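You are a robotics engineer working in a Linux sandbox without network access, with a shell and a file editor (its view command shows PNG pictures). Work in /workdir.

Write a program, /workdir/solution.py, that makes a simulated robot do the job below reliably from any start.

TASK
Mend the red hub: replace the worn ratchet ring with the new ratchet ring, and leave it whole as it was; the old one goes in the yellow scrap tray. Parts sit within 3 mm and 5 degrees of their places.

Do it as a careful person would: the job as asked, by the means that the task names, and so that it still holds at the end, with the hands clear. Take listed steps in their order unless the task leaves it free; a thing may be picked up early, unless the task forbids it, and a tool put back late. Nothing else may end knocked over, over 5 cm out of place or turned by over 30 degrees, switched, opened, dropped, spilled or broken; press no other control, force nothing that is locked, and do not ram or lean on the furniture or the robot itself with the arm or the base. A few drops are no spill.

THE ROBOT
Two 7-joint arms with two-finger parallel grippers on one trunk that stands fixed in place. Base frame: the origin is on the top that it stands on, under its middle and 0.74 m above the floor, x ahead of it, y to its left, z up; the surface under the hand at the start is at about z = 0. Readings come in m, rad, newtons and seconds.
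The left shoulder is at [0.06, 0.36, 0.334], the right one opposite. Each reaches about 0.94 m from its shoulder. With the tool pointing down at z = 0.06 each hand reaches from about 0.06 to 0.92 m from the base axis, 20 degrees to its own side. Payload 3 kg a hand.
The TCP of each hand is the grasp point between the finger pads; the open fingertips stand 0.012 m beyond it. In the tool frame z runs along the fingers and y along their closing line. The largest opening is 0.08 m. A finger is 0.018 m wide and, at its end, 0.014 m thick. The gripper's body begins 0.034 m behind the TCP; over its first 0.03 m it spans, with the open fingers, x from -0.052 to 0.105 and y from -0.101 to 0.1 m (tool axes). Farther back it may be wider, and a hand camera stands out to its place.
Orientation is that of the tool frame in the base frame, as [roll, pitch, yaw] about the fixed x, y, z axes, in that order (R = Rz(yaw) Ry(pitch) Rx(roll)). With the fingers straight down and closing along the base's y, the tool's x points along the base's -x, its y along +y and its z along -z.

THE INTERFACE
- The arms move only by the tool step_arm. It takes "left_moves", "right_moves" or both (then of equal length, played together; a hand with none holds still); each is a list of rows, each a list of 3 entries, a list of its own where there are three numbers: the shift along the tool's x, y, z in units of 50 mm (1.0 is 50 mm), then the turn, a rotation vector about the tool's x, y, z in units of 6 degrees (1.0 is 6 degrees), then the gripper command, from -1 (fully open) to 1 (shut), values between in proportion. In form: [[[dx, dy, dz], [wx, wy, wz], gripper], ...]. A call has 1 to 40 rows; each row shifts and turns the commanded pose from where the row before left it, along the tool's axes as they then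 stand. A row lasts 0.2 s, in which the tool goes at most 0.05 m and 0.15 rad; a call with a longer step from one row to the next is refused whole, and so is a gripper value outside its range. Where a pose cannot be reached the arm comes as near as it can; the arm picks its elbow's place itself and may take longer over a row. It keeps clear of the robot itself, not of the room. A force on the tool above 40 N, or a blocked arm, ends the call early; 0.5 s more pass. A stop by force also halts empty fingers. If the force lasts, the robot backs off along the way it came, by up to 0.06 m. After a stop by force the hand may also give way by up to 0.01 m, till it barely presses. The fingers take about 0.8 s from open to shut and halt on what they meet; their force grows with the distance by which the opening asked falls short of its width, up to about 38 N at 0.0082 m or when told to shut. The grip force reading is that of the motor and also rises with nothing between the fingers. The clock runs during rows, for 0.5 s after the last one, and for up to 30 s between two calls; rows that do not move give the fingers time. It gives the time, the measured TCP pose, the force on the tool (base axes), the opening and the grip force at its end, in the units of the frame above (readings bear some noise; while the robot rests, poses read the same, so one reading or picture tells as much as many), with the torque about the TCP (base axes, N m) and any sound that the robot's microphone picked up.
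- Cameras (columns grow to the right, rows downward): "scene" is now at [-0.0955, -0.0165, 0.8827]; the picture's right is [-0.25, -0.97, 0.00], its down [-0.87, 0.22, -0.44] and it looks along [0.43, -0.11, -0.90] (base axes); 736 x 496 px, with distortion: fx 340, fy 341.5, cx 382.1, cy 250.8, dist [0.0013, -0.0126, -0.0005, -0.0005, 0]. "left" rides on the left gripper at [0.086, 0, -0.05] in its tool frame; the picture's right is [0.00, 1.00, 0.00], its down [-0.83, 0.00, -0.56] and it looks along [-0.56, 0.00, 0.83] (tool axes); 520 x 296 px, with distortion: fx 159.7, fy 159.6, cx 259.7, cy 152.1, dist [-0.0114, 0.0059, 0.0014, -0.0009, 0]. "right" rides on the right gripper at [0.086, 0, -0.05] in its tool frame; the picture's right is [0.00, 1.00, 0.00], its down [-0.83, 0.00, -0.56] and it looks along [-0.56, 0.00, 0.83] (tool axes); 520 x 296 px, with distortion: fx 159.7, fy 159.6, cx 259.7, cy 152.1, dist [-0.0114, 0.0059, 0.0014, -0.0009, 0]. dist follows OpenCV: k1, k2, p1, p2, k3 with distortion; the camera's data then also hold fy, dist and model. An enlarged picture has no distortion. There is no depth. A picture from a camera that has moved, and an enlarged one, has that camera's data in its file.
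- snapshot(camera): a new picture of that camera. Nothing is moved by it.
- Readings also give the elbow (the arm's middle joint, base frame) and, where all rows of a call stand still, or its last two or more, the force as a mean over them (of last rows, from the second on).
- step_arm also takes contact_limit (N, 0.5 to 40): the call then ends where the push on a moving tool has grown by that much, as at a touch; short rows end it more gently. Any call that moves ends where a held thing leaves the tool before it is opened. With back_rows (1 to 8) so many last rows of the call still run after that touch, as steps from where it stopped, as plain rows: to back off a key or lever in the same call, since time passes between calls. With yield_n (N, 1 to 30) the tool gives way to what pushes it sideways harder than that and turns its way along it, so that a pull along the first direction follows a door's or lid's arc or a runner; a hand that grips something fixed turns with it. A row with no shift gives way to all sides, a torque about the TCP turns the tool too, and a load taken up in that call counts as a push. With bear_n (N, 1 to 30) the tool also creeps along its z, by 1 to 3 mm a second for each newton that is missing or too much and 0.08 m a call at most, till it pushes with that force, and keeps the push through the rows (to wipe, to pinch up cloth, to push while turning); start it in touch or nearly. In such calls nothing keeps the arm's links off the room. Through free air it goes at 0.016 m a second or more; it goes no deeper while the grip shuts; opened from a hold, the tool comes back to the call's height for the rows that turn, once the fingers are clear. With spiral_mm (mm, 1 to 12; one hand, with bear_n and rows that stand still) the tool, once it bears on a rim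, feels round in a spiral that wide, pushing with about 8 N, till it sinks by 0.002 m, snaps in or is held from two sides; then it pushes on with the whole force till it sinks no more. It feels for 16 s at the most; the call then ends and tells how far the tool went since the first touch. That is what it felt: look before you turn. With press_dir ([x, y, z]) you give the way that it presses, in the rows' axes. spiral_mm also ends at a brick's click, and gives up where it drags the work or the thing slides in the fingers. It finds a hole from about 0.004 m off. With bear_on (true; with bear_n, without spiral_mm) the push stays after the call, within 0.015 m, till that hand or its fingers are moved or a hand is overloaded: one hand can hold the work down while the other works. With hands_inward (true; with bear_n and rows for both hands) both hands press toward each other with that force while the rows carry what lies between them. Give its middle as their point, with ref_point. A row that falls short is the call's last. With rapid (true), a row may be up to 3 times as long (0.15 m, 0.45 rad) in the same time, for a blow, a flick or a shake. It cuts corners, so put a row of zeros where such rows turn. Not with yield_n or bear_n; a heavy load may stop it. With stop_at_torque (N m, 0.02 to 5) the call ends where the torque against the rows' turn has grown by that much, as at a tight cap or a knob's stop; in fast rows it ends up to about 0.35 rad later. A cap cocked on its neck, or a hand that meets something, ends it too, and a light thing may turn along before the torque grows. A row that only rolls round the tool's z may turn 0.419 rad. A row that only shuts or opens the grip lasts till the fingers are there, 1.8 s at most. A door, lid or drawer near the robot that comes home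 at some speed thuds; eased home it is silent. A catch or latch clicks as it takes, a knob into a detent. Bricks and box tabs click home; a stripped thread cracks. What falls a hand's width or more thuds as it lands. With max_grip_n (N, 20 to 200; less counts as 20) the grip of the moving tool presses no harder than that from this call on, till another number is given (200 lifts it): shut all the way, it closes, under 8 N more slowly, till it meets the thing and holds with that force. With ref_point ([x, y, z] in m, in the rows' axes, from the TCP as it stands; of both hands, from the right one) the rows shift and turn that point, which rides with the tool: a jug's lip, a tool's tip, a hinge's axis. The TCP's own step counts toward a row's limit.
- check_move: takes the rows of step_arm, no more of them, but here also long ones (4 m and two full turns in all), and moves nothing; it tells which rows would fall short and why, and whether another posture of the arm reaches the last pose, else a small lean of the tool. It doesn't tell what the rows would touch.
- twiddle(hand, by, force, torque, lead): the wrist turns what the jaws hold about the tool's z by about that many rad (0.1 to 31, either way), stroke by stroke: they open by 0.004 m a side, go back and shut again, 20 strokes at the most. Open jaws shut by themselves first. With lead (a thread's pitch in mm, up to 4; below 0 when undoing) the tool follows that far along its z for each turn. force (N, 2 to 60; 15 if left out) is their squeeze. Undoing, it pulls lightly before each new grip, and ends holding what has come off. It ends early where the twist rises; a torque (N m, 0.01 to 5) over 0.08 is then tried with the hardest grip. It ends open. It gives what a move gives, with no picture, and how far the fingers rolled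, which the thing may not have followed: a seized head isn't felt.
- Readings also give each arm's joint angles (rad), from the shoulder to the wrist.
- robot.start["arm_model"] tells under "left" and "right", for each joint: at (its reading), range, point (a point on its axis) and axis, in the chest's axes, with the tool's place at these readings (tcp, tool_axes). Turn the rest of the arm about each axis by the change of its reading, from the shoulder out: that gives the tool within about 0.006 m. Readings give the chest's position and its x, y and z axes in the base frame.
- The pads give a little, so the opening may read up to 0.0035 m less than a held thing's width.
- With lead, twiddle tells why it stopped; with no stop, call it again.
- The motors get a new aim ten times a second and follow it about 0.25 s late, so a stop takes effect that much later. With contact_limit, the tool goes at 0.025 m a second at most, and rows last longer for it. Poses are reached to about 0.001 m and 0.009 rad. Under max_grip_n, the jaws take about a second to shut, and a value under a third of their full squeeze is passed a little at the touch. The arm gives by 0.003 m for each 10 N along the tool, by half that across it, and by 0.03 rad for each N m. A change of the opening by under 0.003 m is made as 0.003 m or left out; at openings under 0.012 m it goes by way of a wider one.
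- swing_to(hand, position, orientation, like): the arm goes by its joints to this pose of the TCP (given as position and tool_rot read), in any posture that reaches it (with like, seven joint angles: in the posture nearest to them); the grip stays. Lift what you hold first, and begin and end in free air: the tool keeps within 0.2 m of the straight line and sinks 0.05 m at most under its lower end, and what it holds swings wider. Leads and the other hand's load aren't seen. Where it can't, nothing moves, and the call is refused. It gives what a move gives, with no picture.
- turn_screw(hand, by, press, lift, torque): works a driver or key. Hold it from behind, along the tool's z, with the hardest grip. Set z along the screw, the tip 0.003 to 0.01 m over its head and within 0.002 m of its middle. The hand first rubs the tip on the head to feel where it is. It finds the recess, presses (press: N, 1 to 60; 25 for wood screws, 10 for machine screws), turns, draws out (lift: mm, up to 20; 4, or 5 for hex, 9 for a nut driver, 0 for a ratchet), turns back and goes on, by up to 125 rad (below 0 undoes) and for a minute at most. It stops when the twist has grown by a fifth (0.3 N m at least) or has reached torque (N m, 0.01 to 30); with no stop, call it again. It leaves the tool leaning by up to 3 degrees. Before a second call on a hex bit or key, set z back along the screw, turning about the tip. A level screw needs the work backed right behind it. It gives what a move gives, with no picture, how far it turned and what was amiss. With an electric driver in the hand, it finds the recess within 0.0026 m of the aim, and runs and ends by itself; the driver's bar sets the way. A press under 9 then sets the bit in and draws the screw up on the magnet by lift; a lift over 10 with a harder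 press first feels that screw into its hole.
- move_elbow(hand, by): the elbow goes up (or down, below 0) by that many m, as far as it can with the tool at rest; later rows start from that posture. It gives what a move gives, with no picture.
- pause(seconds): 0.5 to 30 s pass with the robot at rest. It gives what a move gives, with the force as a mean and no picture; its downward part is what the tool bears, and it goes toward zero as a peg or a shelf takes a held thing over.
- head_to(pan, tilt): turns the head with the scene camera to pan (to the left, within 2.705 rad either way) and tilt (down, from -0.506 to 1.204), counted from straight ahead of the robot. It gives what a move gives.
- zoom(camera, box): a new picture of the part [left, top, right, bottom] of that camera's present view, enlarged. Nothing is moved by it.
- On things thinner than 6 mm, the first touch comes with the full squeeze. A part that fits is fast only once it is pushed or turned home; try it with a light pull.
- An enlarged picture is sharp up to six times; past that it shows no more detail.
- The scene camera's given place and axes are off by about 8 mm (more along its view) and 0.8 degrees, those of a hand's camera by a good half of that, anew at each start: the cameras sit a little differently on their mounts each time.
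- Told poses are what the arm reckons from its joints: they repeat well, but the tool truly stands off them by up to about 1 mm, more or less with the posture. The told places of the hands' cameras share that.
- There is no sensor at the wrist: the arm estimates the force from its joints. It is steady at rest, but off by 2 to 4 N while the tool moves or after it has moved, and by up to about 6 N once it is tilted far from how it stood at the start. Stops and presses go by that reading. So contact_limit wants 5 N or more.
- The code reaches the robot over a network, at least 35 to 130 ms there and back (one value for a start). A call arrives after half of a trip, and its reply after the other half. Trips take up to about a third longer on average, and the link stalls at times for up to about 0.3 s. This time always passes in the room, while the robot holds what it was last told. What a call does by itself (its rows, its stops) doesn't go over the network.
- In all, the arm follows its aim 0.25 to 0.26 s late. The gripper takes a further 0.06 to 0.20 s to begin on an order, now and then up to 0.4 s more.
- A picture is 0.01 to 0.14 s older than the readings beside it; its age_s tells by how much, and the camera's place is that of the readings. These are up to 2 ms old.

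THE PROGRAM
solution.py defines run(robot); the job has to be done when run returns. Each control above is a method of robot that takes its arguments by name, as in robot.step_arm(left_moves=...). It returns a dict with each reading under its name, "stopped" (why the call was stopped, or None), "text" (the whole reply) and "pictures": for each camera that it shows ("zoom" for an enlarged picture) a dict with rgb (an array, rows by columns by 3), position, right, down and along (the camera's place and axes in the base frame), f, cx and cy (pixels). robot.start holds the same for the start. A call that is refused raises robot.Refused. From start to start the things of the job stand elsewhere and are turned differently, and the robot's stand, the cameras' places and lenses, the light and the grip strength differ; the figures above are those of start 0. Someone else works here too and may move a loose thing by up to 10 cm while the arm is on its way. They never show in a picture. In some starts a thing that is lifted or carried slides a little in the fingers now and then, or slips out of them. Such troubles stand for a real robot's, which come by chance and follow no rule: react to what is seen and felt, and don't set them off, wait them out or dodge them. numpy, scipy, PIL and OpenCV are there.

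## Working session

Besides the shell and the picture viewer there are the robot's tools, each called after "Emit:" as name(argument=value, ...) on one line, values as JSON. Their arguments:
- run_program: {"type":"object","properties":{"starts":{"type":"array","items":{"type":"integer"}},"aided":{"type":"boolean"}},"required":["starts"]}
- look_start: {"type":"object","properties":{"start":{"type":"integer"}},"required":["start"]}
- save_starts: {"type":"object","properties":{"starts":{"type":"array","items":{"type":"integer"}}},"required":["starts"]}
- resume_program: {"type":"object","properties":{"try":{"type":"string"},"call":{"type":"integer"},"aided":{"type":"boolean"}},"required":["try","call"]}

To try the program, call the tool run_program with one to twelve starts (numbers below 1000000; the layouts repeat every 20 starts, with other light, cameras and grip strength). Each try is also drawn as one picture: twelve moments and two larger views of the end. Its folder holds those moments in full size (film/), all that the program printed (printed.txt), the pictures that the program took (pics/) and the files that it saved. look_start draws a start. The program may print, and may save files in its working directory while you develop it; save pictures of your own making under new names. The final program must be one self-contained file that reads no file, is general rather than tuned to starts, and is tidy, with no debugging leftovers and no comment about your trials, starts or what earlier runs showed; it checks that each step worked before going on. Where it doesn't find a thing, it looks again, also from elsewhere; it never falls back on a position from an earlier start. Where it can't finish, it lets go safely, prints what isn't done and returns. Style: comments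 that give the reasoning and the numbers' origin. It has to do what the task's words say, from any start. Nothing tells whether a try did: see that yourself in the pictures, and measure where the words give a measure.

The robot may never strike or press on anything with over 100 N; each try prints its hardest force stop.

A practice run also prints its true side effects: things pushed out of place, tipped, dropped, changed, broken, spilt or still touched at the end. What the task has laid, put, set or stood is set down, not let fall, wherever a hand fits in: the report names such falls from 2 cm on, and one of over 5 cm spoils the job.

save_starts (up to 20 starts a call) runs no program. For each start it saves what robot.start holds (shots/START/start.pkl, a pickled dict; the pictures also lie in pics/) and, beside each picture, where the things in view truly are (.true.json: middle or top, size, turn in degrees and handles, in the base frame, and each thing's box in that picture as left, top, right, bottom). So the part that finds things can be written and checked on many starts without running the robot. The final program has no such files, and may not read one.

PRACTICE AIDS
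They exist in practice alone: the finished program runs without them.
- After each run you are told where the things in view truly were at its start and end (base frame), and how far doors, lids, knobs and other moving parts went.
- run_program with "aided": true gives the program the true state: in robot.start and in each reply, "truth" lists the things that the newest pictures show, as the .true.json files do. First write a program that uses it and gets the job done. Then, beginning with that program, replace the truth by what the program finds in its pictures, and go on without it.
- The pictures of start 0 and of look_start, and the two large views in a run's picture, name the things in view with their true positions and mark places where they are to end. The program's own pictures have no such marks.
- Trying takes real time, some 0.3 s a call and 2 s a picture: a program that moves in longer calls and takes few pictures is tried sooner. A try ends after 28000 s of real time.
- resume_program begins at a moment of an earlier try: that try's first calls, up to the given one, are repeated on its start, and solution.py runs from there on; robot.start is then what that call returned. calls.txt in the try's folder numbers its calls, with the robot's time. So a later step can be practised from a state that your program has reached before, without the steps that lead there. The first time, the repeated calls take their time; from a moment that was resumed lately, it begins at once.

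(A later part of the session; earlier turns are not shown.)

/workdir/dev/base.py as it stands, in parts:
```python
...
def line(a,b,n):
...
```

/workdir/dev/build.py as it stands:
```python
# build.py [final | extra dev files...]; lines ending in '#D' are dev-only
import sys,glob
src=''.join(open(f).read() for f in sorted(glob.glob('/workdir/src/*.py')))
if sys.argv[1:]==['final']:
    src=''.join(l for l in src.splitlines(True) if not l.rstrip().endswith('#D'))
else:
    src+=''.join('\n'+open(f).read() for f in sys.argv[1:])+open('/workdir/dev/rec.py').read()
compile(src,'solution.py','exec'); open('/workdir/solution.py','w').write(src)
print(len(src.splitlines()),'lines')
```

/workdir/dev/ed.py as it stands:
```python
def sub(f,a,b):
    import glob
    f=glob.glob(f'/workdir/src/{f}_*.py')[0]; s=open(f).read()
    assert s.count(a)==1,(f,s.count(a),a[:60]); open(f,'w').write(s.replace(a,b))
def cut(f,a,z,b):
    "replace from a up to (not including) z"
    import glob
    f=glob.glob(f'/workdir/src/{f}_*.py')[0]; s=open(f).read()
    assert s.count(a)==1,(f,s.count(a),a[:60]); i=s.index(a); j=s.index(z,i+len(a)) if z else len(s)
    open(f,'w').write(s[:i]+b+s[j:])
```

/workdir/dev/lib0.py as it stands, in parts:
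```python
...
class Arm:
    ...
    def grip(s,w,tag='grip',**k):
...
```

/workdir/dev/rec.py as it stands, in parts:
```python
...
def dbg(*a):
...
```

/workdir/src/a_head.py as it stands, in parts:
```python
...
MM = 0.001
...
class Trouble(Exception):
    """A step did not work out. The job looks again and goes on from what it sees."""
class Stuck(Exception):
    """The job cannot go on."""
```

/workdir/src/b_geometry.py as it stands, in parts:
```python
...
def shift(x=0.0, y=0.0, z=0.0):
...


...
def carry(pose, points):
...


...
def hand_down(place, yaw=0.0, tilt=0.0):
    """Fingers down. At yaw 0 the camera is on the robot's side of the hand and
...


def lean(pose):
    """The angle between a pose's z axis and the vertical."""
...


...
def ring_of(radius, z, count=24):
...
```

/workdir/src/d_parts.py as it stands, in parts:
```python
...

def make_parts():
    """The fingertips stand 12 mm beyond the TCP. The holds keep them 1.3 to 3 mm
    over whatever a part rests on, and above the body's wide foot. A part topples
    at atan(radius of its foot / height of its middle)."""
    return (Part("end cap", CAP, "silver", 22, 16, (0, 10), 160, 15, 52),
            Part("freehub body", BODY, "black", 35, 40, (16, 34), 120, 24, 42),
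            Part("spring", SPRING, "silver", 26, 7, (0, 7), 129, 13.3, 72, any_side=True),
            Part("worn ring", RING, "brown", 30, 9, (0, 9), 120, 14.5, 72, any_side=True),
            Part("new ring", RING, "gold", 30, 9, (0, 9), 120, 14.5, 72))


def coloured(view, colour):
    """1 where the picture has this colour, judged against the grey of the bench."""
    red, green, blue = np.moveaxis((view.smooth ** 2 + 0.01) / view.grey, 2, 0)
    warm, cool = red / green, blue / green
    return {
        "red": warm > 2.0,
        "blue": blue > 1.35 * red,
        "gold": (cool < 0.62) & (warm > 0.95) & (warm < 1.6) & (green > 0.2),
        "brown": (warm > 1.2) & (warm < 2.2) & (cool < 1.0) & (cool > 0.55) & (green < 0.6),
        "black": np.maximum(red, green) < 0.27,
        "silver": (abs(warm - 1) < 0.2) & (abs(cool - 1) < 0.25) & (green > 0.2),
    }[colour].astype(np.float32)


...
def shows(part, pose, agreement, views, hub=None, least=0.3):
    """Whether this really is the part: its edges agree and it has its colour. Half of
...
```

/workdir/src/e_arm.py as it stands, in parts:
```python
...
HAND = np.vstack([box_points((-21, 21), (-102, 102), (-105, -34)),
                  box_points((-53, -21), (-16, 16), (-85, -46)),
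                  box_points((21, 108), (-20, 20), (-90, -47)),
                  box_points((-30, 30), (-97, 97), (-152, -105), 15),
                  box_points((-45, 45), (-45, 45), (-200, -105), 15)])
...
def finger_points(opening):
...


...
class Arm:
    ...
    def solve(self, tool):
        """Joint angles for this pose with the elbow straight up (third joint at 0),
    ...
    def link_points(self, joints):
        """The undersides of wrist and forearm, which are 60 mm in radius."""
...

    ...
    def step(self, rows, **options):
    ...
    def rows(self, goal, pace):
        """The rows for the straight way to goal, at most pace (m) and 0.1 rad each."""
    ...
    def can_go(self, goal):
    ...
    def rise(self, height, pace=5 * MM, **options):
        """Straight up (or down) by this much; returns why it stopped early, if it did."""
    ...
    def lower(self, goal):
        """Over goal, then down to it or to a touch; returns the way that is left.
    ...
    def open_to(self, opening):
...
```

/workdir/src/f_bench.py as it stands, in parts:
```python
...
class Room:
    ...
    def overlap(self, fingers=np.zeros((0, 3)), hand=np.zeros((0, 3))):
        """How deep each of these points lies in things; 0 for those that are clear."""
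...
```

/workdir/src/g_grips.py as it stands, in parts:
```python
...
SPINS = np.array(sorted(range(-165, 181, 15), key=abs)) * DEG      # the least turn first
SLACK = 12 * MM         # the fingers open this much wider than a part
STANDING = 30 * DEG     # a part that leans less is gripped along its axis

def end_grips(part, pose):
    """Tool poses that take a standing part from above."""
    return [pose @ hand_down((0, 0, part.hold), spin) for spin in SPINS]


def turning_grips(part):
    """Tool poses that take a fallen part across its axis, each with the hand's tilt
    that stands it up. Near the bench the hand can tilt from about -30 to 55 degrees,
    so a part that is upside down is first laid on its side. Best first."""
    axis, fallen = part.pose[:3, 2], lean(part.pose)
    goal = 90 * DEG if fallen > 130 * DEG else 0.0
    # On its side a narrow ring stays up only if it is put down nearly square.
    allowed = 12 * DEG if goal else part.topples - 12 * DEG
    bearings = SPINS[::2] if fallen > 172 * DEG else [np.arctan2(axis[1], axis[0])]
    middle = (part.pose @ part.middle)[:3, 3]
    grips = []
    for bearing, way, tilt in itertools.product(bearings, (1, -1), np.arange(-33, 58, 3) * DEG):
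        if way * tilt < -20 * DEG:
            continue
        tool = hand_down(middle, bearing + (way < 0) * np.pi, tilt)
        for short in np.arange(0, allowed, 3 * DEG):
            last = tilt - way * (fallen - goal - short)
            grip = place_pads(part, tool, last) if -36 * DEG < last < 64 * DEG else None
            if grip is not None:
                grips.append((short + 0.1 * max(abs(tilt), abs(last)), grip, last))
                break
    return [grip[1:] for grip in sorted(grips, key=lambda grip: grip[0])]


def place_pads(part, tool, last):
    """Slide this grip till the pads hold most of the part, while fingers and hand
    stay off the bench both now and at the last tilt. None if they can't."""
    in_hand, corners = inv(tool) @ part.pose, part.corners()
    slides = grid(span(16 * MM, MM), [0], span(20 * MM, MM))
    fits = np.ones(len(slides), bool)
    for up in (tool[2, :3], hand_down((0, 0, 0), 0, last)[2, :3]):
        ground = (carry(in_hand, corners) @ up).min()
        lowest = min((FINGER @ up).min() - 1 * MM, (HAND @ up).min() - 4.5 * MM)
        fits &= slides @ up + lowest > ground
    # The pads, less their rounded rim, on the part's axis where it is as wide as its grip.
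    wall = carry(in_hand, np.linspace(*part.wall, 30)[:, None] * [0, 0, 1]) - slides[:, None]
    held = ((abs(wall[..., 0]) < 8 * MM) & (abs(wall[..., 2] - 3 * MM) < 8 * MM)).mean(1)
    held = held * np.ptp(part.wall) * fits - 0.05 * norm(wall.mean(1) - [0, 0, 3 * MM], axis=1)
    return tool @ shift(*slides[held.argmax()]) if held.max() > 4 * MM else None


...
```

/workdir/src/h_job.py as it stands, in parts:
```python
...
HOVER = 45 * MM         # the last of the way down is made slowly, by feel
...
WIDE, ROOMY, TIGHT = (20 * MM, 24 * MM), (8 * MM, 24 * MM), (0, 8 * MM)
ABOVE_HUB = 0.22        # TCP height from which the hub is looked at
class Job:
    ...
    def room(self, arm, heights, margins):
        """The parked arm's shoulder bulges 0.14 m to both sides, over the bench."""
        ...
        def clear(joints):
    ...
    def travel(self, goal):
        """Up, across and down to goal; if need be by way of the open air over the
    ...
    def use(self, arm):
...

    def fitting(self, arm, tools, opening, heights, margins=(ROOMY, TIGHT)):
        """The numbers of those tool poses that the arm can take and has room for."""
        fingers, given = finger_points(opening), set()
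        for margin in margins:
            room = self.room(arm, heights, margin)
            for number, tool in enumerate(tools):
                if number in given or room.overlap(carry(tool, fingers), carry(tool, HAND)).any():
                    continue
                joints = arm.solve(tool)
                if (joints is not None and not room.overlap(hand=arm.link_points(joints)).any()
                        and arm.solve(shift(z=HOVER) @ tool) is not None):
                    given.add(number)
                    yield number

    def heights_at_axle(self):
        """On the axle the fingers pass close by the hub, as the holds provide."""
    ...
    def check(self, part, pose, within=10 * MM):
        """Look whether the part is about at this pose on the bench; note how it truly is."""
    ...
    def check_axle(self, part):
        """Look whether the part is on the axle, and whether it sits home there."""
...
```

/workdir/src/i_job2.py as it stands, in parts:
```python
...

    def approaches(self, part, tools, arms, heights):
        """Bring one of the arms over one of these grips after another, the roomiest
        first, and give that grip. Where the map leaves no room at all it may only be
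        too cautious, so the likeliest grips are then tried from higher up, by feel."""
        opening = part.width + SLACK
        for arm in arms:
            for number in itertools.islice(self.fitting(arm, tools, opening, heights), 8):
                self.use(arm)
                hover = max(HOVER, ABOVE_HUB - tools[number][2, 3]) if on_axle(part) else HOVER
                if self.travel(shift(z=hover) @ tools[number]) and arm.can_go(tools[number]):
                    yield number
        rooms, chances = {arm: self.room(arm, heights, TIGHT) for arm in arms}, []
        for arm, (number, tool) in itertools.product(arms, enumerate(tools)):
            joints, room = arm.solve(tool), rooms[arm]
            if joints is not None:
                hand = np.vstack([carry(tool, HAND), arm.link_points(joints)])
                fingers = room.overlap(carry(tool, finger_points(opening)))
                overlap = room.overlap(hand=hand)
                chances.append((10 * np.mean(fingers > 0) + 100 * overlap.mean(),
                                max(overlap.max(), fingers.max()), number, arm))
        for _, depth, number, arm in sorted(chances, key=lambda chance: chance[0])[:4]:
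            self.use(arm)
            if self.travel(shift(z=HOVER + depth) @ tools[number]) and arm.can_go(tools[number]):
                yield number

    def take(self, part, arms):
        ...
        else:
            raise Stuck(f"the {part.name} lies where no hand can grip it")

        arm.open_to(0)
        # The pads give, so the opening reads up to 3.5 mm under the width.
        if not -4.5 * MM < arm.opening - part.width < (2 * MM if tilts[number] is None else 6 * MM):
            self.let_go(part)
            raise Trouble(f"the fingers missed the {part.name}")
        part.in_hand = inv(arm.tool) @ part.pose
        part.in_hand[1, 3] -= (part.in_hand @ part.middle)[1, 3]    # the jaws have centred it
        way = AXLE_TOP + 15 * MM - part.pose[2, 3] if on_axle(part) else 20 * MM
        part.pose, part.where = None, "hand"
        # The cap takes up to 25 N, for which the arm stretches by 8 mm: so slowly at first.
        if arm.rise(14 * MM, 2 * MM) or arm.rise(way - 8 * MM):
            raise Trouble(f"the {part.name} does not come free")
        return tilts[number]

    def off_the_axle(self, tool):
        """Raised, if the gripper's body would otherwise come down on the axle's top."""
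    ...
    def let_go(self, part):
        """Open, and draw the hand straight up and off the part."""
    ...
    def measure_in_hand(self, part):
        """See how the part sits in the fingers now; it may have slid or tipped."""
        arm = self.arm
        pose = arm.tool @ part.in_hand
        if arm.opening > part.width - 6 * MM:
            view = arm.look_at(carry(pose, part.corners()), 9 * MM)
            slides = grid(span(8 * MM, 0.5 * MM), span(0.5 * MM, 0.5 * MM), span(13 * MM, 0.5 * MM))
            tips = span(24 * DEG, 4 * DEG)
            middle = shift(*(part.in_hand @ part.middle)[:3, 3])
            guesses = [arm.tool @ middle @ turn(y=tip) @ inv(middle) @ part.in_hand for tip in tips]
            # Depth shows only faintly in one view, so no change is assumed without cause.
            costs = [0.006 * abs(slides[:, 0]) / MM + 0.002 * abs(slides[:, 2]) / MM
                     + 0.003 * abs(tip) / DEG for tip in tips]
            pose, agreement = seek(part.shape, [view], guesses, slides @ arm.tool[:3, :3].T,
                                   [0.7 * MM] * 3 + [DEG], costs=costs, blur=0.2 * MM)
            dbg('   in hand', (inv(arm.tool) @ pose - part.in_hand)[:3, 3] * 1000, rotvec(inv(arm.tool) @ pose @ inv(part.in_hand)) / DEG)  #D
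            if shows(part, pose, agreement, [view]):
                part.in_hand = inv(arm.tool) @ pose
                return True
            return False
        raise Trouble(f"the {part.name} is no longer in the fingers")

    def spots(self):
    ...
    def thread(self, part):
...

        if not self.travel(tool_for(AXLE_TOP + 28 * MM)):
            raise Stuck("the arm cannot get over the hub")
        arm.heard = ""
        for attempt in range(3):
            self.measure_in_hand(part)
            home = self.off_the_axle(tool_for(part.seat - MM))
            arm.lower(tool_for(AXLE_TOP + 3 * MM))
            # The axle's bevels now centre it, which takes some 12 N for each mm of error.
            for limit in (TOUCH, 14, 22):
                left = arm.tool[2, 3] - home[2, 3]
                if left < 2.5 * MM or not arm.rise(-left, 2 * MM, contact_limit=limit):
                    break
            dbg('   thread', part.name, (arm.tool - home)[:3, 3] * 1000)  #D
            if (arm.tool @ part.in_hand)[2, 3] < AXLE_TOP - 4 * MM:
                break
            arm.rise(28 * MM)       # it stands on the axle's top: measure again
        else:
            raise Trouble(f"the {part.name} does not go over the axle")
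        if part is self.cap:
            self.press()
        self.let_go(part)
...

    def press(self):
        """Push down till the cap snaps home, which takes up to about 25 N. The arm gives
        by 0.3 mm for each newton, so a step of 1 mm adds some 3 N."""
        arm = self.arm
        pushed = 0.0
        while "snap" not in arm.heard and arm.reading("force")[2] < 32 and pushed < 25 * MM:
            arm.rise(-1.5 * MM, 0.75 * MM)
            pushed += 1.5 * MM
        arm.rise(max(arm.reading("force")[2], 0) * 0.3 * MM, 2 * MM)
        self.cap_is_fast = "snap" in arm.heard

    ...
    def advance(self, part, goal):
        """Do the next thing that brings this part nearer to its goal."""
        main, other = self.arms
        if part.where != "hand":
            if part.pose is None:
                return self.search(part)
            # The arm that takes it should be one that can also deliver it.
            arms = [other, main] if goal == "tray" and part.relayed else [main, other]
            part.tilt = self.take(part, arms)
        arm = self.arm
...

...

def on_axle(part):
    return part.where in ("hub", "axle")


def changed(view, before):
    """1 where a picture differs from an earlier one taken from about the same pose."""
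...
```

View /workdir/m.png

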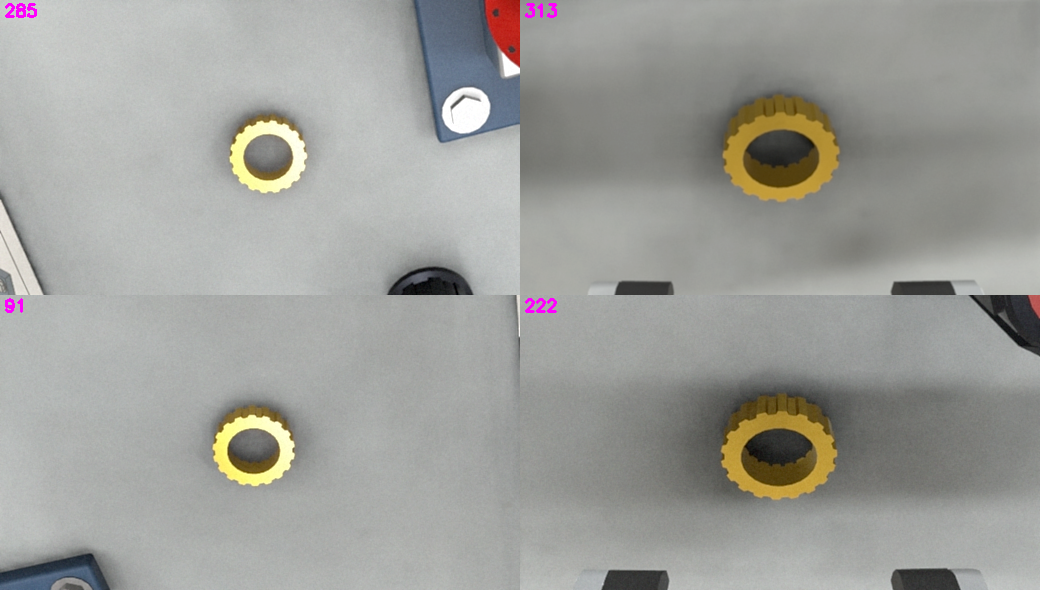

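```bash
cd /workdir && grep -h "thread end cap" -B3 -A8 runs/013_start[01]/out.txt | grep -v zoom | cut -c1-150 | head -24; python3 - <<'EOF'
exec(open('dev/ed.py').read())
sub('d','''    warm, cool = red / green, blue / green
''','''    warm, cool = red / green, blue / green
    glare = view.smooth[..., 0] > 0.98      # there a yellow metal comes out pale
''')
sub('d','''(cool < 0.62) & (warm > 0.95) & (warm < 1.6) & (green > 0.2),''','''(cool < 0.62) & (warm > 0.95) & (warm < 1.6) & (green > 0.2) | glare & (cool < 0.85),''')
sub('g','''def place_pads(''','''def carrying_grips(part):
    """Grips from all sides that only move a part, as it lies, out of a cramped place."""
    middle = (part.pose @ part.middle)[:3, 3]
    grips = []
    for tilt, yaw in itertools.product(np.radians([0, 20, -15, 35, -30, 50]), SPINS):
        tool = place_pads(part, hand_down(middle, yaw, tilt), tilt)
        if tool is not None:
            grips.append((tool, tilt))
    return sorted(grips, key=lambda grip: round(abs(grip[0][:3, 1] @ part.pose[:3, 2]) * 4))


def breadth(part, pose):
    """Of the part at this pose in the tool's frame, along the fingers' closing line."""
    across = abs(pose[1, 2])
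    return part.width * np.sqrt(1 - min(across, 1) ** 2) + part.height * across


def place_pads(''')
sub('g','''def end_grips(part, pose):
    """Tool poses that take a standing part from above."""
    return [pose @ hand_down((0, 0, part.hold), spin) for spin in SPINS]
''','''def end_grips(part, pose):
    """Tool poses that take a standing part from above."""
    return [pose @ hand_down((0, 0, part.hold), spin) for spin in SPINS]


def proper_grips(part):
    """Grips that let the part be stood up. Each is a tool pose and the hand's tilt
    for setting it down; None for a part that stands already."""
    if on_axle(part) or lean(part.pose) < STANDING:
        return [(tool, None) for tool in end_grips(part, part.pose)]
    return turning_grips(part)
''')
sub('g','''    """Tool poses that take a fallen part across its axis, each with the hand's tilt
    that stands it up. Near''','''    """Grips that take a fallen part across its axis, so that tilting the hand
    stands it up. Near''')
sub('h','''    def fitting(self, arm, tools, opening, heights, margins=(ROOMY, TIGHT)):
        """The numbers of those tool poses that the arm can take and has room for."""
        fingers, given = finger_points(opening), set()
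''','''    def fitting(self, arm, tools, openings, heights, margins=(ROOMY, TIGHT)):
        """The numbers of those tool poses that the arm can take and has room for."""
        given = set()
''')
sub('h','''            for number, tool in enumerate(tools):
                if number in given or room.overlap(carry(tool, fingers), carry(tool, HAND)).any():''','''            for number, (tool, opening) in enumerate(zip(tools, np.resize(openings, len(tools)))):
                fingers = carry(tool, finger_points(opening))
                if number in given or room.overlap(fingers, carry(tool, HAND)).any():''')
cut('i','''    def approaches(''','''        part.in_hand = inv(arm.tool) @ part.pose
''','''    def ways_in(self, part, arms):
        """Arms and grips for the part, the best first, each with the height over the
        grip from which to go by feel. Where the map leaves no room at all it may only
        be too cautious, so the likeliest grips are then tried from higher up."""
        heights = self.heights_at_axle() if on_axle(part) else self.heights(without=part)
        chances = []
        for family in [proper_grips] + [carrying_grips] * (not on_axle(part)):
            grips = family(part)
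            tools = [tool for tool, _ in grips]
            openings = [breadth(part, inv(tool) @ part.pose) + SLACK for tool in tools]
            for arm in arms:
                for number in itertools.islice(self.fitting(arm, tools, openings, heights), 8):
                    over = ABOVE_HUB - tools[number][2, 3] if on_axle(part) else 0
                    yield arm, *grips[number], max(HOVER, over)
            chances += itertools.product(arms, zip(grips, openings))

        rooms, doubts = {arm: self.room(arm, heights, TIGHT) for arm in arms}, []
        for arm, ((tool, tilt), opening) in chances:
            joints = arm.solve(tool)
            if joints is not None:
                fingers = rooms[arm].overlap(carry(tool, finger_points(opening)))
                hand = rooms[arm].overlap(hand=np.vstack([carry(tool, HAND), arm.link_points(joints)]))
                depth = max(hand.max(), fingers.max())
                if depth > 0:
                    doubts.append((np.mean(fingers > 0) + 10 * hand.mean(), arm, tool, tilt, HOVER + depth))
        for doubt in sorted(doubts, key=lambda doubt: doubt[0])[:5]:
            yield doubt[1:]

    def take(self, part, arms):
        """Grip the part and lift it clear."""
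        if on_axle(part):
            self.use(self.arms[0])
            arms = self.arms[:1]
            if not self.check_axle(part):
                raise Trouble(f"the {part.name} is not on the hub")
        planned = part.pose
        for arm, tool, part.tilt, over in self.ways_in(part, arms):
            dbg('   grip', part.name, arm.side, tool[:3, 3], np.degrees([np.pi - lean(tool), part.tilt or 0]), over)  #D
            self.use(arm)
            if not (self.travel(shift(z=over) @ tool) and arm.can_go(tool)):
                continue
            widest = breadth(part, inv(tool) @ planned)
            arm.open_to(widest + SLACK)
            if not on_axle(part):
                if over > HOVER and arm.lower(shift(z=HOVER) @ tool) > 3 * MM:
                    arm.rise(HOVER)
                    continue
                if not self.check(part, part.pose):
                    raise Trouble(f"the {part.name} is no longer where it was")
            if arm.lower(self.off_the_axle(part.pose @ inv(planned) @ tool)) < 2 * MM:
                break
            arm.rise(HOVER)
            part.pose = planned
        else:
            raise Stuck(f"the {part.name} lies where no hand can grip it")

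        arm.open_to(0)
        # The pads give, so the opening reads up to 3.5 mm under the width. Off its
        # axis, the body may be caught by its foot, which is 5 mm wider.
        if not -4.5 * MM < arm.opening - part.width < widest - part.width + (
                2 * MM if part.tilt is None else 6 * MM):
            self.let_go(part)
            raise Trouble(f"the fingers missed the {part.name}")
''')
sub('i','''        return tilts[number]
''','')
sub('i','''            part.tilt = self.take(part, arms)''','''            self.take(part, arms)''')
cut('i','''            # The axle's bevels''','''            dbg('   thread''','''            self.slide_on(home, 6 * MM if part is self.cap else 2.5 * MM)
''')
sub('i','''    def press(self):''','''    def slide_on(self, home, near):
        """Down the axle till the hand is this near home. Its bevels take up about 1 mm
        of error, at some 12 N; where the part stops on a rim, it is tried all round."""
        arm = self.arm
        for aside in [np.zeros(3)] * 2 + list(ring_of(1.2 * MM, 0, 6)[[0, 3, 1, 5, 2, 4]]):
            left = arm.tool[2, 3] - home[2, 3]
            if left < near:
                return
            if aside.any():
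                arm.step(arm.rows(shift(z=left + 1.5 * MM) @ home @ shift(*aside), 3 * MM))
            if not arm.rise(home[2, 3] - arm.tool[2, 3], 2 * MM, contact_limit=14):
                return

    def press(self):''')
sub('i','''            if shows(part, pose, agreement, [view]):
                part.in_hand = inv(arm.tool) @ pose
''','''            if shows(part, pose, agreement, [view]):
                # Along the line of sight, the picture is no surer than what was expected.
                pose, sight = inv(arm.tool) @ pose, arm.mount[:3, 3] - middle[:3, 3]
                deeper = (pose @ part.middle - middle)[:3, 3] @ sight / norm(sight)
                part.in_hand = shift(*-np.clip(deeper / 2, -MM, MM) * sight / norm(sight)) @ pose
''')
sub('i','''def on_axle(part):
    return part.where in ("hub", "axle")


''','')
sub('d','''def make_parts():''','''def on_axle(part):
    return part.where in ("hub", "axle")


def make_parts():''')
EOF
python3 dev/build.py
```

```text
  298 step_ l 393.1 [0.3098, -0.165, 0.1873] [0.8, 0.6, 1.2] 0.0211 [1.09, 0.29, 0.03] 
  299 step_ l 394.7 [0.3099, -0.1652, 0.1816] [0.4, 0.9, 0.6] 0.0211 [1.09, 0.3, 0.03] stopped in row 5 (left hand): the force on the tool changed by 
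  300 step_ l 396.2 [0.3099, -0.1651, 0.1755] [-1.0, 2.5, 6.2] 0.0211 [1.09, 0.31, 0.03] 
   thread end cap [0.0044 0.1235 2.7668]
  301 step_ l 397.4 [0.3099, -0.1651, 0.1754] [-1.8, 4.2, 10.2] 0.0211 [1.09, 0.31, 0.03] 
  302 step_ l 398.5 [0.3099, -0.1651, 0.1754] [-2.1, 5.0, 12.3] 0.0211 [1.09, 0.31, 0.03] 
  303 step_ l 399.6 [0.3099, -0.1651, 0.1753] [-3.1, 6.6, 16.5] 0.0211 [1.09, 0.31, 0.03] 
  304 step_ l 400.8 [0.3095, -0.1651, 0.1742] [-2.6, 6.6, 16.2] 0.0211 [1.09, 0.31, 0.03]  heard: snap
  305 step_ l 401.9 [0.3095, -0.1651, 0.1742] [-1.1, 3.0, 7.7] 0.0211 [1.09, 0.31, 0.03] 
  306 step_ l 403.3 [0.3095, -0.165, 0.1741] [0.3, 0.9, 0.8] 0.0341 [1.09, 0.31, 0.04] 
  307 step_ l 405.1 [0.3099, -0.1647, 0.2164] [0.6, -0.2, -0.3] 0.0341 [1.09, 0.24, 0.04] 
  308 step_ l 405.8 [0.31, -0.1654, 0.2203] [0.0, 0.0, -0.5] 0.0341 [1.09, 0.23, 0.04] 
--
  310 step_ l 443.8 [0.2612, -0.2155, 0.1877] [-0.5, -2.3, 1.0] 0.0211 [1.23, 0.36, 0.0] 
  311 step_ l 446.2 [0.2611, -0.2154, 0.1767] [-0.9, -2.8, -0.2] 0.0211 [1.23, 0.38, 0.0] stopped in row 7 (left hand): the force on the tool changed 
  312 step_ l 447.1 [0.2611, -0.2155, 0.1766] [-1.9, -0.1, 5.3] 0.0211 [1.23, 0.38, 0.0] 
   thread end cap [ 0.21   -0.4001  2.7134]
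  313 step_ l 448.3 [0.2611, -0.2155, 0.1765] [-2.3, 1.0, 7.5] 0.0211 [1.23, 0.38, 0.0] 
  314 step_ l 449.5 [0.261, -0.2155, 0.1764] [-3.1, 3.2, 11.6] 0.0211 [1.23, 0.38, 0.0] 
  315 step_ l 450.6 [0.261, -0.2155, 0.1764] [-2.9, 0.8, 12.5] 0.0211 [1.23, 0.38, 0.0] 
  316 step_ l 451.8 [0.2606, -0.2152, 0.1754] [-3.4, 0.9, 11.2] 0.0211 [1.23, 0.38, 0.0]  heard: snap
  317 step_ l 452.8 [0.2606, -0.2152, 0.1754] [-2.9, 0.8, 7.3] 0.0211 [1.23, 0.38, 0.0] 
  318 step_ l 454.1 [0.2607, -0.2152, 0.1753] [-1.2, -3.5, -1.1] 0.0343 [1.23, 0.38, 0.0] 
  319 step_ l 455.9 [0.2608, -0.2153, 0.216] [1.5, -1.1, -2.4] 0.0343 [1.23, 0.31, 0.01] 
1695 lines
```

Emit:
run_program(starts=[4,5,7,8,9,10])

```text
start 4: the program ran to its end; ended at 702 s after 472 calls; force stops 1, the hardest at 40 N; side effects: none; picture: runs/014_start4/film.png
truly, at the start (base frame, m): new ratchet ring middle [0.403, -0.209, 0.005], turned -114.0 degrees; black freehub body middle [0.26, -0.215, 0.14], turned -90.0 degrees; axle end cap middle [0.26, -0.215, 0.168], turned -90.0 degrees; scrap top [0.37, -0.36, 0.004], turned -90.0 degrees; twenty-one-tooth sprocket middle [0.282, -0.525, 0.054], turned 180.0 degrees; sprocket cluster middle [0.28, -0.606, 0.072], turned 90.0 degrees; seventeen-tooth sprocket middle [0.281, -0.485, 0.046], turned 180.0 degrees; fifteen-tooth sprocket middle [0.28, -0.564, 0.042], turned -90.0 degrees; nineteen-tooth sprocket middle [0.282, -0.645, 0.05], turned 180.0 degrees; hub service leaflet middle [0.56, -0.235, 0.133], turned -84.0 degrees; bike computer middle [0.44, 0.04, 0.009], turned -90.0 degrees; sprocket holder middle [0.28, -0.565, 0.019], turned -90.0 degrees; yellow scrap tray middle [0.37, -0.36, 0.015], turned -90.0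 degrees; short silver riser middle [0.33, 0.04, 0.005], turned -90.0 degrees; grey arm pad middle [0.34, 0.127, 0.011], turned -90.0 degrees
truly, at the end (base frame, m): new ratchet ring middle [0.26, -0.215, 0.124], turned -114.0 degrees; ratchet spring middle [0.419, -0.15, 0.004], turned -89.0 degrees; black freehub body middle [0.3, -0.092, 0.02], turned 15.0 degrees; axle end cap middle [0.231, -0.088, 0.008], turned 45.0 degrees; worn ratchet ring middle [0.368, -0.347, 0.009], turned -90.0 degrees; scrap top [0.37, -0.36, 0.004], turned -90.0 degrees
the spring is no longer where it was
looking for the spring
the fingers missed the spring
looking for the spring
Not done: there is no place for the spring.

start 5: the program ran to its end; ended at 1100 s after 770 calls; force stops 5, the hardest at 93 N; side effects: none; picture: runs/014_start5/film.png
truly, at the start (base frame, m): new ratchet ring middle [0.168, -0.006, 0.005], turned 180.0 degrees; black freehub body middle [0.26, 0.085, 0.14], turned -90.0 degrees; axle end cap middle [0.26, 0.085, 0.168], turned -90.0 degrees; scrap top [0.37, -0.06, 0.004], turned -90.0 degrees; hub service leaflet middle [0.557, 0.004, 0.133], turned -83.0 degrees; yellow scrap tray middle [0.37, -0.06, 0.015], turned -90.0 degrees; seventeen-tooth sprocket middle [0.281, -0.185, 0.046], turned 180.0 degrees; twenty-one-tooth sprocket middle [0.282, -0.225, 0.054], turned 180.0 degrees; bike computer middle [0.44, 0.34, 0.009], turned -90.0 degrees; sprocket cluster middle [0.28, -0.306, 0.072], turned 90.0 degrees; fifteen-tooth sprocket middle [0.28, -0.264, 0.042], turned -90.0 degrees
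truly, at the end (base frame, m): new ratchet ring middle [0.368, 0.251, 0.005], turned -117.0 degrees; black freehub body middle [0.361, 0.169, 0.02], turned -90.0 degrees; axle end cap middle [0.207, -0.035, 0.008], turned -30.0 degrees; worn ratchet ring middle [0.369, -0.047, 0.009], turned -94.0 degrees; scrap top [0.37, -0.06, 0.004], turned -90.0 degrees
the part slipped out of the fingers
looking for the freehub body
the new ring is no longer where it was
looking for the new ring
the part slipped out of the fingers
Not done: the new ring did not get to the hub.

start 7: the program ran to its end; ended at 511 s after 387 calls; force stops 0; side effects: none; picture: runs/014_start7/film.png
truly, at the start (base frame, m): new ratchet ring middle [0.4, 0.105, 0.005], turned -89.0 degrees; black freehub body middle [0.31, 0.035, 0.14], turned -90.0 degrees; axle end cap middle [0.31, 0.035, 0.168], turned -90.0 degrees; scrap top [0.42, -0.11, 0.004], turned -90.0 degrees; hub service leaflet middle [0.606, -0.044, 0.133], turned -85.0 degrees; bike computer middle [0.49, 0.29, 0.009], turned -90.0 degrees; short silver riser middle [0.38, 0.29, 0.005], turned -90.0 degrees; grey arm pad middle [0.39, 0.377, 0.011], turned -90.0 degrees; tall red riser middle [0.26, 0.29, 0.01], turned -90.0 degrees; cassette leaflet middle [0.634, -0.505, 0.133], turned -90.0 degrees
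truly, at the end (base frame, m): new ratchet ring middle [0.31, 0.035, 0.124], turned -89.0 degrees; black freehub body middle [0.31, 0.035, 0.14], turned -90.0 degrees; axle end cap middle [0.31, 0.035, 0.168], turned -90.0 degrees; worn ratchet ring middle [0.42, -0.108, 0.009], turned -75.0 degrees; scrap top [0.42, -0.11, 0.004], turned -90.0 degrees
The hub is mended, and the worn ring lies in the scrap tray.

start 8: the program ran to its end; ended at 280 s after 208 calls; force stops 0; side effects: none; picture: runs/014_start8/film.png
truly, at the start (base frame, m): new ratchet ring middle [0.331, -0.07, 0.005], turned -160.0 degrees; black freehub body middle [0.31, -0.215, 0.14], turned -90.0 degrees; axle end cap middle [0.31, -0.215, 0.168], turned -90.0 degrees; scrap top [0.42, -0.36, 0.004], turned -90.0 degrees; twenty-one-tooth sprocket middle [0.332, -0.525, 0.054], turned 180.0 degrees; seventeen-tooth sprocket middle [0.331, -0.485, 0.046], turned 180.0 degrees; sprocket cluster middle [0.33, -0.606, 0.072], turned 90.0 degrees; fifteen-tooth sprocket middle [0.33, -0.564, 0.042], turned -90.0 degrees; nineteen-tooth sprocket middle [0.332, -0.645, 0.05], turned 180.0 degrees; sprocket holder middle [0.33, -0.565, 0.019], turned -90.0 degrees; yellow scrap tray middle [0.42, -0.36, 0.015], turned -90.0 degrees; hub service leaflet middle [0.615, -0.271, 0.133], turned -85.0 degrees; bike computer middle [0.49, 0.04, 0.009], turned -90.0 degrees; short silver riser middle [0.38, 0.04, 0.005], turned -90.0 degrees
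truly, at the end (base frame, m): new ratchet ring middle [0.331, -0.07, 0.005], turned -160.0 degrees; ratchet spring middle [0.42, -0.145, 0.004], turned -89.0 degrees; black freehub body middle [0.189, -0.164, 0.02], turned -75.0 degrees; axle end cap middle [0.227, -0.076, 0.008], turned 0.0 degrees; worn ratchet ring middle [0.38, -0.104, 0.005], turned -90.0 degrees; scrap top [0.42, -0.36, 0.004], turned -90.0 degrees
Not done: there is no place for the worn ring.

start 9: the program ran to its end; ended at 644 s after 472 calls; force stops 0; side effects: none; picture: runs/014_start9/film.png
truly, at the start (base frame, m): new ratchet ring middle [0.2, -0.145, 0.005], turned 51.0 degrees; black freehub body middle [0.31, -0.215, 0.14], turned -90.0 degrees; axle end cap middle [0.31, -0.215, 0.168], turned -90.0 degrees; scrap top [0.42, -0.36, 0.004], turned -90.0 degrees; twenty-one-tooth sprocket middle [0.332, -0.525, 0.054], turned 180.0 degrees; seventeen-tooth sprocket middle [0.331, -0.485, 0.046], turned 180.0 degrees; sprocket cluster middle [0.33, -0.606, 0.072], turned 90.0 degrees; fifteen-tooth sprocket middle [0.33, -0.564, 0.042], turned -90.0 degrees; nineteen-tooth sprocket middle [0.332, -0.645, 0.05], turned 180.0 degrees; sprocket holder middle [0.33, -0.565, 0.019], turned -90.0 degrees; yellow scrap tray middle [0.42, -0.36, 0.015], turned -90.0 degrees; hub service leaflet middle [0.588, -0.293, 0.133], turned -91.0 degrees; bike computer middle [0.49, 0.04, 0.009], turned -90.0 degrees; short silver riser middle [0.38, 0.04, 0.005], turned -90.0 degrees
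truly, at the end (base frame, m): black freehub body middle [0.31, -0.215, 0.14], turned -90.0 degrees; axle end cap middle [0.31, -0.215, 0.168], turned -75.0 degrees; worn ratchet ring middle [0.408, -0.376, 0.009], turned -96.0 degrees; scrap top [0.42, -0.36, 0.004], turned -90.0 degrees
The hub is mended, and the worn ring lies in the scrap tray.

start 10: the program ran to its end; ended at 425 s after 318 calls; force stops 0; side effects: none; picture: runs/014_start10/film.png
truly, at the start (base frame, m): new ratchet ring middle [0.189, -0.042, 0.005], turned 88.0 degrees; black freehub body middle [0.31, -0.115, 0.14], turned -90.0 degrees; axle end cap middle [0.31, -0.115, 0.168], turned -90.0 degrees; scrap top [0.42, -0.26, 0.004], turned -90.0 degrees; sprocket cluster middle [0.33, -0.506, 0.072], turned 90.0 degrees; nineteen-tooth sprocket middle [0.332, -0.545, 0.05], turned 180.0 degrees; twenty-one-tooth sprocket middle [0.332, -0.425, 0.054], turned 180.0 degrees; fifteen-tooth sprocket middle [0.33, -0.465, 0.042], turned -90.0 degrees; cassette leaflet middle [0.633, -0.655, 0.133], turned -90.0 degrees; hub service leaflet middle [0.633, -0.121, 0.133], turned -90.0 degrees; seventeen-tooth sprocket middle [0.331, -0.385, 0.046], turned 180.0 degrees; sprocket holder middle [0.33, -0.465, 0.019], turned -90.0 degrees; bike computer middle [0.49, 0.14, 0.009], turned -90.0 degrees; short silver riser middle [0.38, 0.14, 0.005], turned -90.0 degrees; yellow scrap tray middle [0.42, -0.26, 0.015], turned -90.0 degrees
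truly, at the end (base frame, m): black freehub body middle [0.31, -0.115, 0.14], turned -90.0 degrees; axle end cap middle [0.31, -0.115, 0.168], turned -90.0 degrees; worn ratchet ring middle [0.42, -0.256, 0.009], turned -90.0 degrees; scrap top [0.42, -0.261, 0.004], turned -90.0 degrees
The hub is mended, and the worn ring lies in the scrap tray.
```

```bash
cd /workdir && ls runs | tail -20 && cat dev/s.sh dev/o.sh && wc -l src/*.py && dev/s.sh 014_start4
```

```text
008_start10
009_start10
010_start1
010_start13
010_start4
010_start6
011_start1
011_start6
012_start1
012_start6
013_start0
013_start1
013_start2
013_start3
014_start10
014_start4
014_start5
014_start7
014_start8
014_start9
#!/bin/bash
# s.sh prefix: only notes of each run
for d in /workdir/runs/$1*; do echo "== $(basename $d)"; grep -v '^ *[0-9]* \(zoom\|swing [lr]\|step_\)' $d/out.txt | grep -${2:-v} "${3:-^scene}" | sed 's/np.float[0-9]*//g; s/array//g' | cut -c1-${W:-170}; done
#!/bin/bash
# o.sh run [from] [to]: out.txt without zooms and swings
awk -v lo=${2:-0} -v hi=${3:-99999} '{ if ($1 ~ /^[0-9]+$/) n=$1; if (n>=lo && n<=hi) print }' /workdir/runs/$1/out.txt | grep -v '^ *[0-9]* zoom$' | grep -v '^ *[0-9]* swing [lr]' | sed 's/np.float[0-9]*//g; s/array//g' | cut -c1-${W:-190}
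   29 src/a_head.py
   68 src/b_geometry.py
  161 src/c_edges.py
  137 src/d_parts.py
  248 src/e_arm.py
  191 src/f_bench.py
   96 src/g_grips.py
  386 src/h_job.py
  349 src/i_job2.py
 1665 total
== 014_start4
survey hub 0.5531 [ 0.256 -0.212]
whole hub 0.7733 [ 0.2601 -0.2153  0.0002] [ 5.647   0.1798  4.4736 -6.3212  4.1307  3.479 ] [0.5088 3.1961 3.8517]
likely new ring [(([ 0.404, -0.208]), (0.5257778)), (([ 0.408, -0.312]), (0.5090459)), (([ 0.336, -0.316]), (0.44408625)), (([0.168, 0.356]), (0.44299102)), (([ 0.296, -0
ring [(([ 0.404, -0.208]), (0.9214020410753898)), (([0.172, 0.296]), (0.6203477090135913)), (([0.168, 0.356]), (0.55148264000856)), (([ 0.296, -0.484]), (0.22980140063449
   shows new ring 0.8165 0.9278 [ 0.4034 -0.2093 -0.0001] 1.131
   seat end cap [-0.2714  0.224   0.195 ]
   shows end cap 0.7499 0.9401 [ 0.2598 -0.2151  0.1604] 0.4859
   grip end cap left [ 0.2598 -0.2151  0.1752] [0. 0.] 0.045
   free 96 1
   in hand [-0.1847 -0.0079 -0.8978] [-0.0077  0.0085  0.    ]
   shows end cap 0.6112 0.7915 [ 0.2318 -0.0879  0.0458] 0.1392
   shows end cap 0.6943 0.9383 [ 0.2316 -0.0881  0.    ] 0.02438
   seat freehub body [-0.4884 -0.1505 -0.148 ]
   shows freehub body 0.7874 0.6122 [ 0.2596 -0.2155  0.1201] 0.4478
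   grip freehub body left [ 0.2596 -0.2155  0.1442] [0. 0.] 0.07579
   free 84 1
   in hand [-0.506  -0.0971 -0.1069] [0.0438 0.2826 0.0004]
   shows freehub body 0.7135 0.9194 [ 0.2994 -0.0912  0.0446] 0.3979
   shows freehub body 0.796 0.717 [ 0.3005 -0.0918  0.0002] 0.00874
   seat spring [-0.7161  0.503   0.0143]
   shows spring 0.7382 0.8594 [ 0.2594 -0.2148  0.1292] 0.1053
   grip spring left [ 0.2594 -0.2148  0.1425] [0. 0.] 0.07749
   free 96 1
   in hand [-0.6703  0.1854 -0.0476] [-0.2441 -0.4541  0.0009]
   shows spring 0.7842 0.888 [ 0.3688 -0.1443  0.0453] 0.5155
   shows spring 0.6527 0.9855 [ 0.3679 -0.1445 -0.    ] 0.06136
   seat worn ring [-0.5806  0.7126  0.022 ]
   shows worn ring 0.6174 0.8621 [ 0.2595 -0.2146  0.1202] 0.4959
   grip worn ring left [ 0.2595 -0.2146  0.1347] [0. 0.] 0.08529
   free 96 1
   in hand [-0.3341 -0.0502 -0.268 ] [-0.025  -0.3322 -0.002 ]
   shows worn ring 0.4691 0.8587 [ 0.3682 -0.3481  0.0484] 0.3337
   shows worn ring 0.6945 0.7934 [ 0.3692 -0.3475  0.0033] 0.09958
   in tray 0.8828
axle 0.7899 [ 0.2602 -0.215   0.0001] [ 0.0777  0.3458 -0.1391]
   grip new ring left [ 0.4065 -0.2085  0.0157] [ 15. -15.] 0.1768
   shows new ring 0.7439 0.9973 [ 0.4034 -0.2094 -0.    ] 0.1221
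   free 96 1
   in hand [ 0.801   0.1524 -1.3606] [-0.2079  0.2217  0.0532]
   shows new ring 0.6609 0.8409 [ 0.1682 -0.1143  0.0446] 0.7937
   shows new ring 0.7855 0.9233 [ 0.1694 -0.1166 -0.0008] 0.02049
   grip new ring left [ 0.1694 -0.1166  0.0137] [0.0205 0.    ] 0.045
   shows new ring 0.751 0.9784 [ 0.1691 -0.1164 -0.0007] 0.09463
   in hand [ 1.568   0.0513 -1.7351] [-0.0404 -0.1589 -0.0001]
   shows new ring 0.5774 0.9495 [ 0.2583 -0.2149  0.1996] 0.134
   thread new ring [-0.4179  0.4484 -0.6674]
   seat new ring [-0.4853  0.0596  0.0786]
   shows new ring 0.5848 0.6364 [ 0.2597 -0.2149  0.1201] 0.182
   grip spring left [ 0.3679 -0.1445  0.0133] [0.0614 0.    ] 0.045
   shows spring 0.08716 1 [ 0.3598 -0.1548 -0.    ] 0.0684
## the spring is no longer where it was
## looking for the spring
likely spring [(([ 0.42 , -0.148]), (0.7072542)), (([0.504, 0.496]), (0.6588424)), (([0.656, 0.528]), (0.5609558)), (([0.584, 0.36 ]), (0.5552068)), (([0.524, 0.436]), (0
   shows spring 0.7791 1 [ 0.4129 -0.1488  0.0168] 47.06
   grip spring right [ 0.4079 -0.1477  0.0257] [ 30. -30.] 0.1016
   grip spring left [ 0.4046 -0.1451  0.027 ] [51.      3.9436] 0.2385
   shows spring 0.5911 1 [ 0.4227 -0.1508  0.0168] 47.07
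## the fingers missed the spring
## looking for the spring
likely spring [(([ 0.416, -0.148]), (0.59038025)), (([0.656, 0.204]), (0.54605)), (([ 0.732, -0.34 ]), (0.51394707)), (([ 0.408, -0.208]), (0.48282856)), (([0.656, 0.004]
   shows spring 0.7245 1 [ 0.4178 -0.1481  0.0039] 18.34
   grip spring right [ 0.4174 -0.148   0.0181] [ 30. -30.] 0.2946
   grip spring left [ 0.4138 -0.148   0.0162] [50. 50.] 0.2572
   shows spring 0.7992 1 [ 0.4227 -0.1493  0.0039] 18.28
## Not done: there is no place for the spring.
## cpu 30.06 calls 473
```

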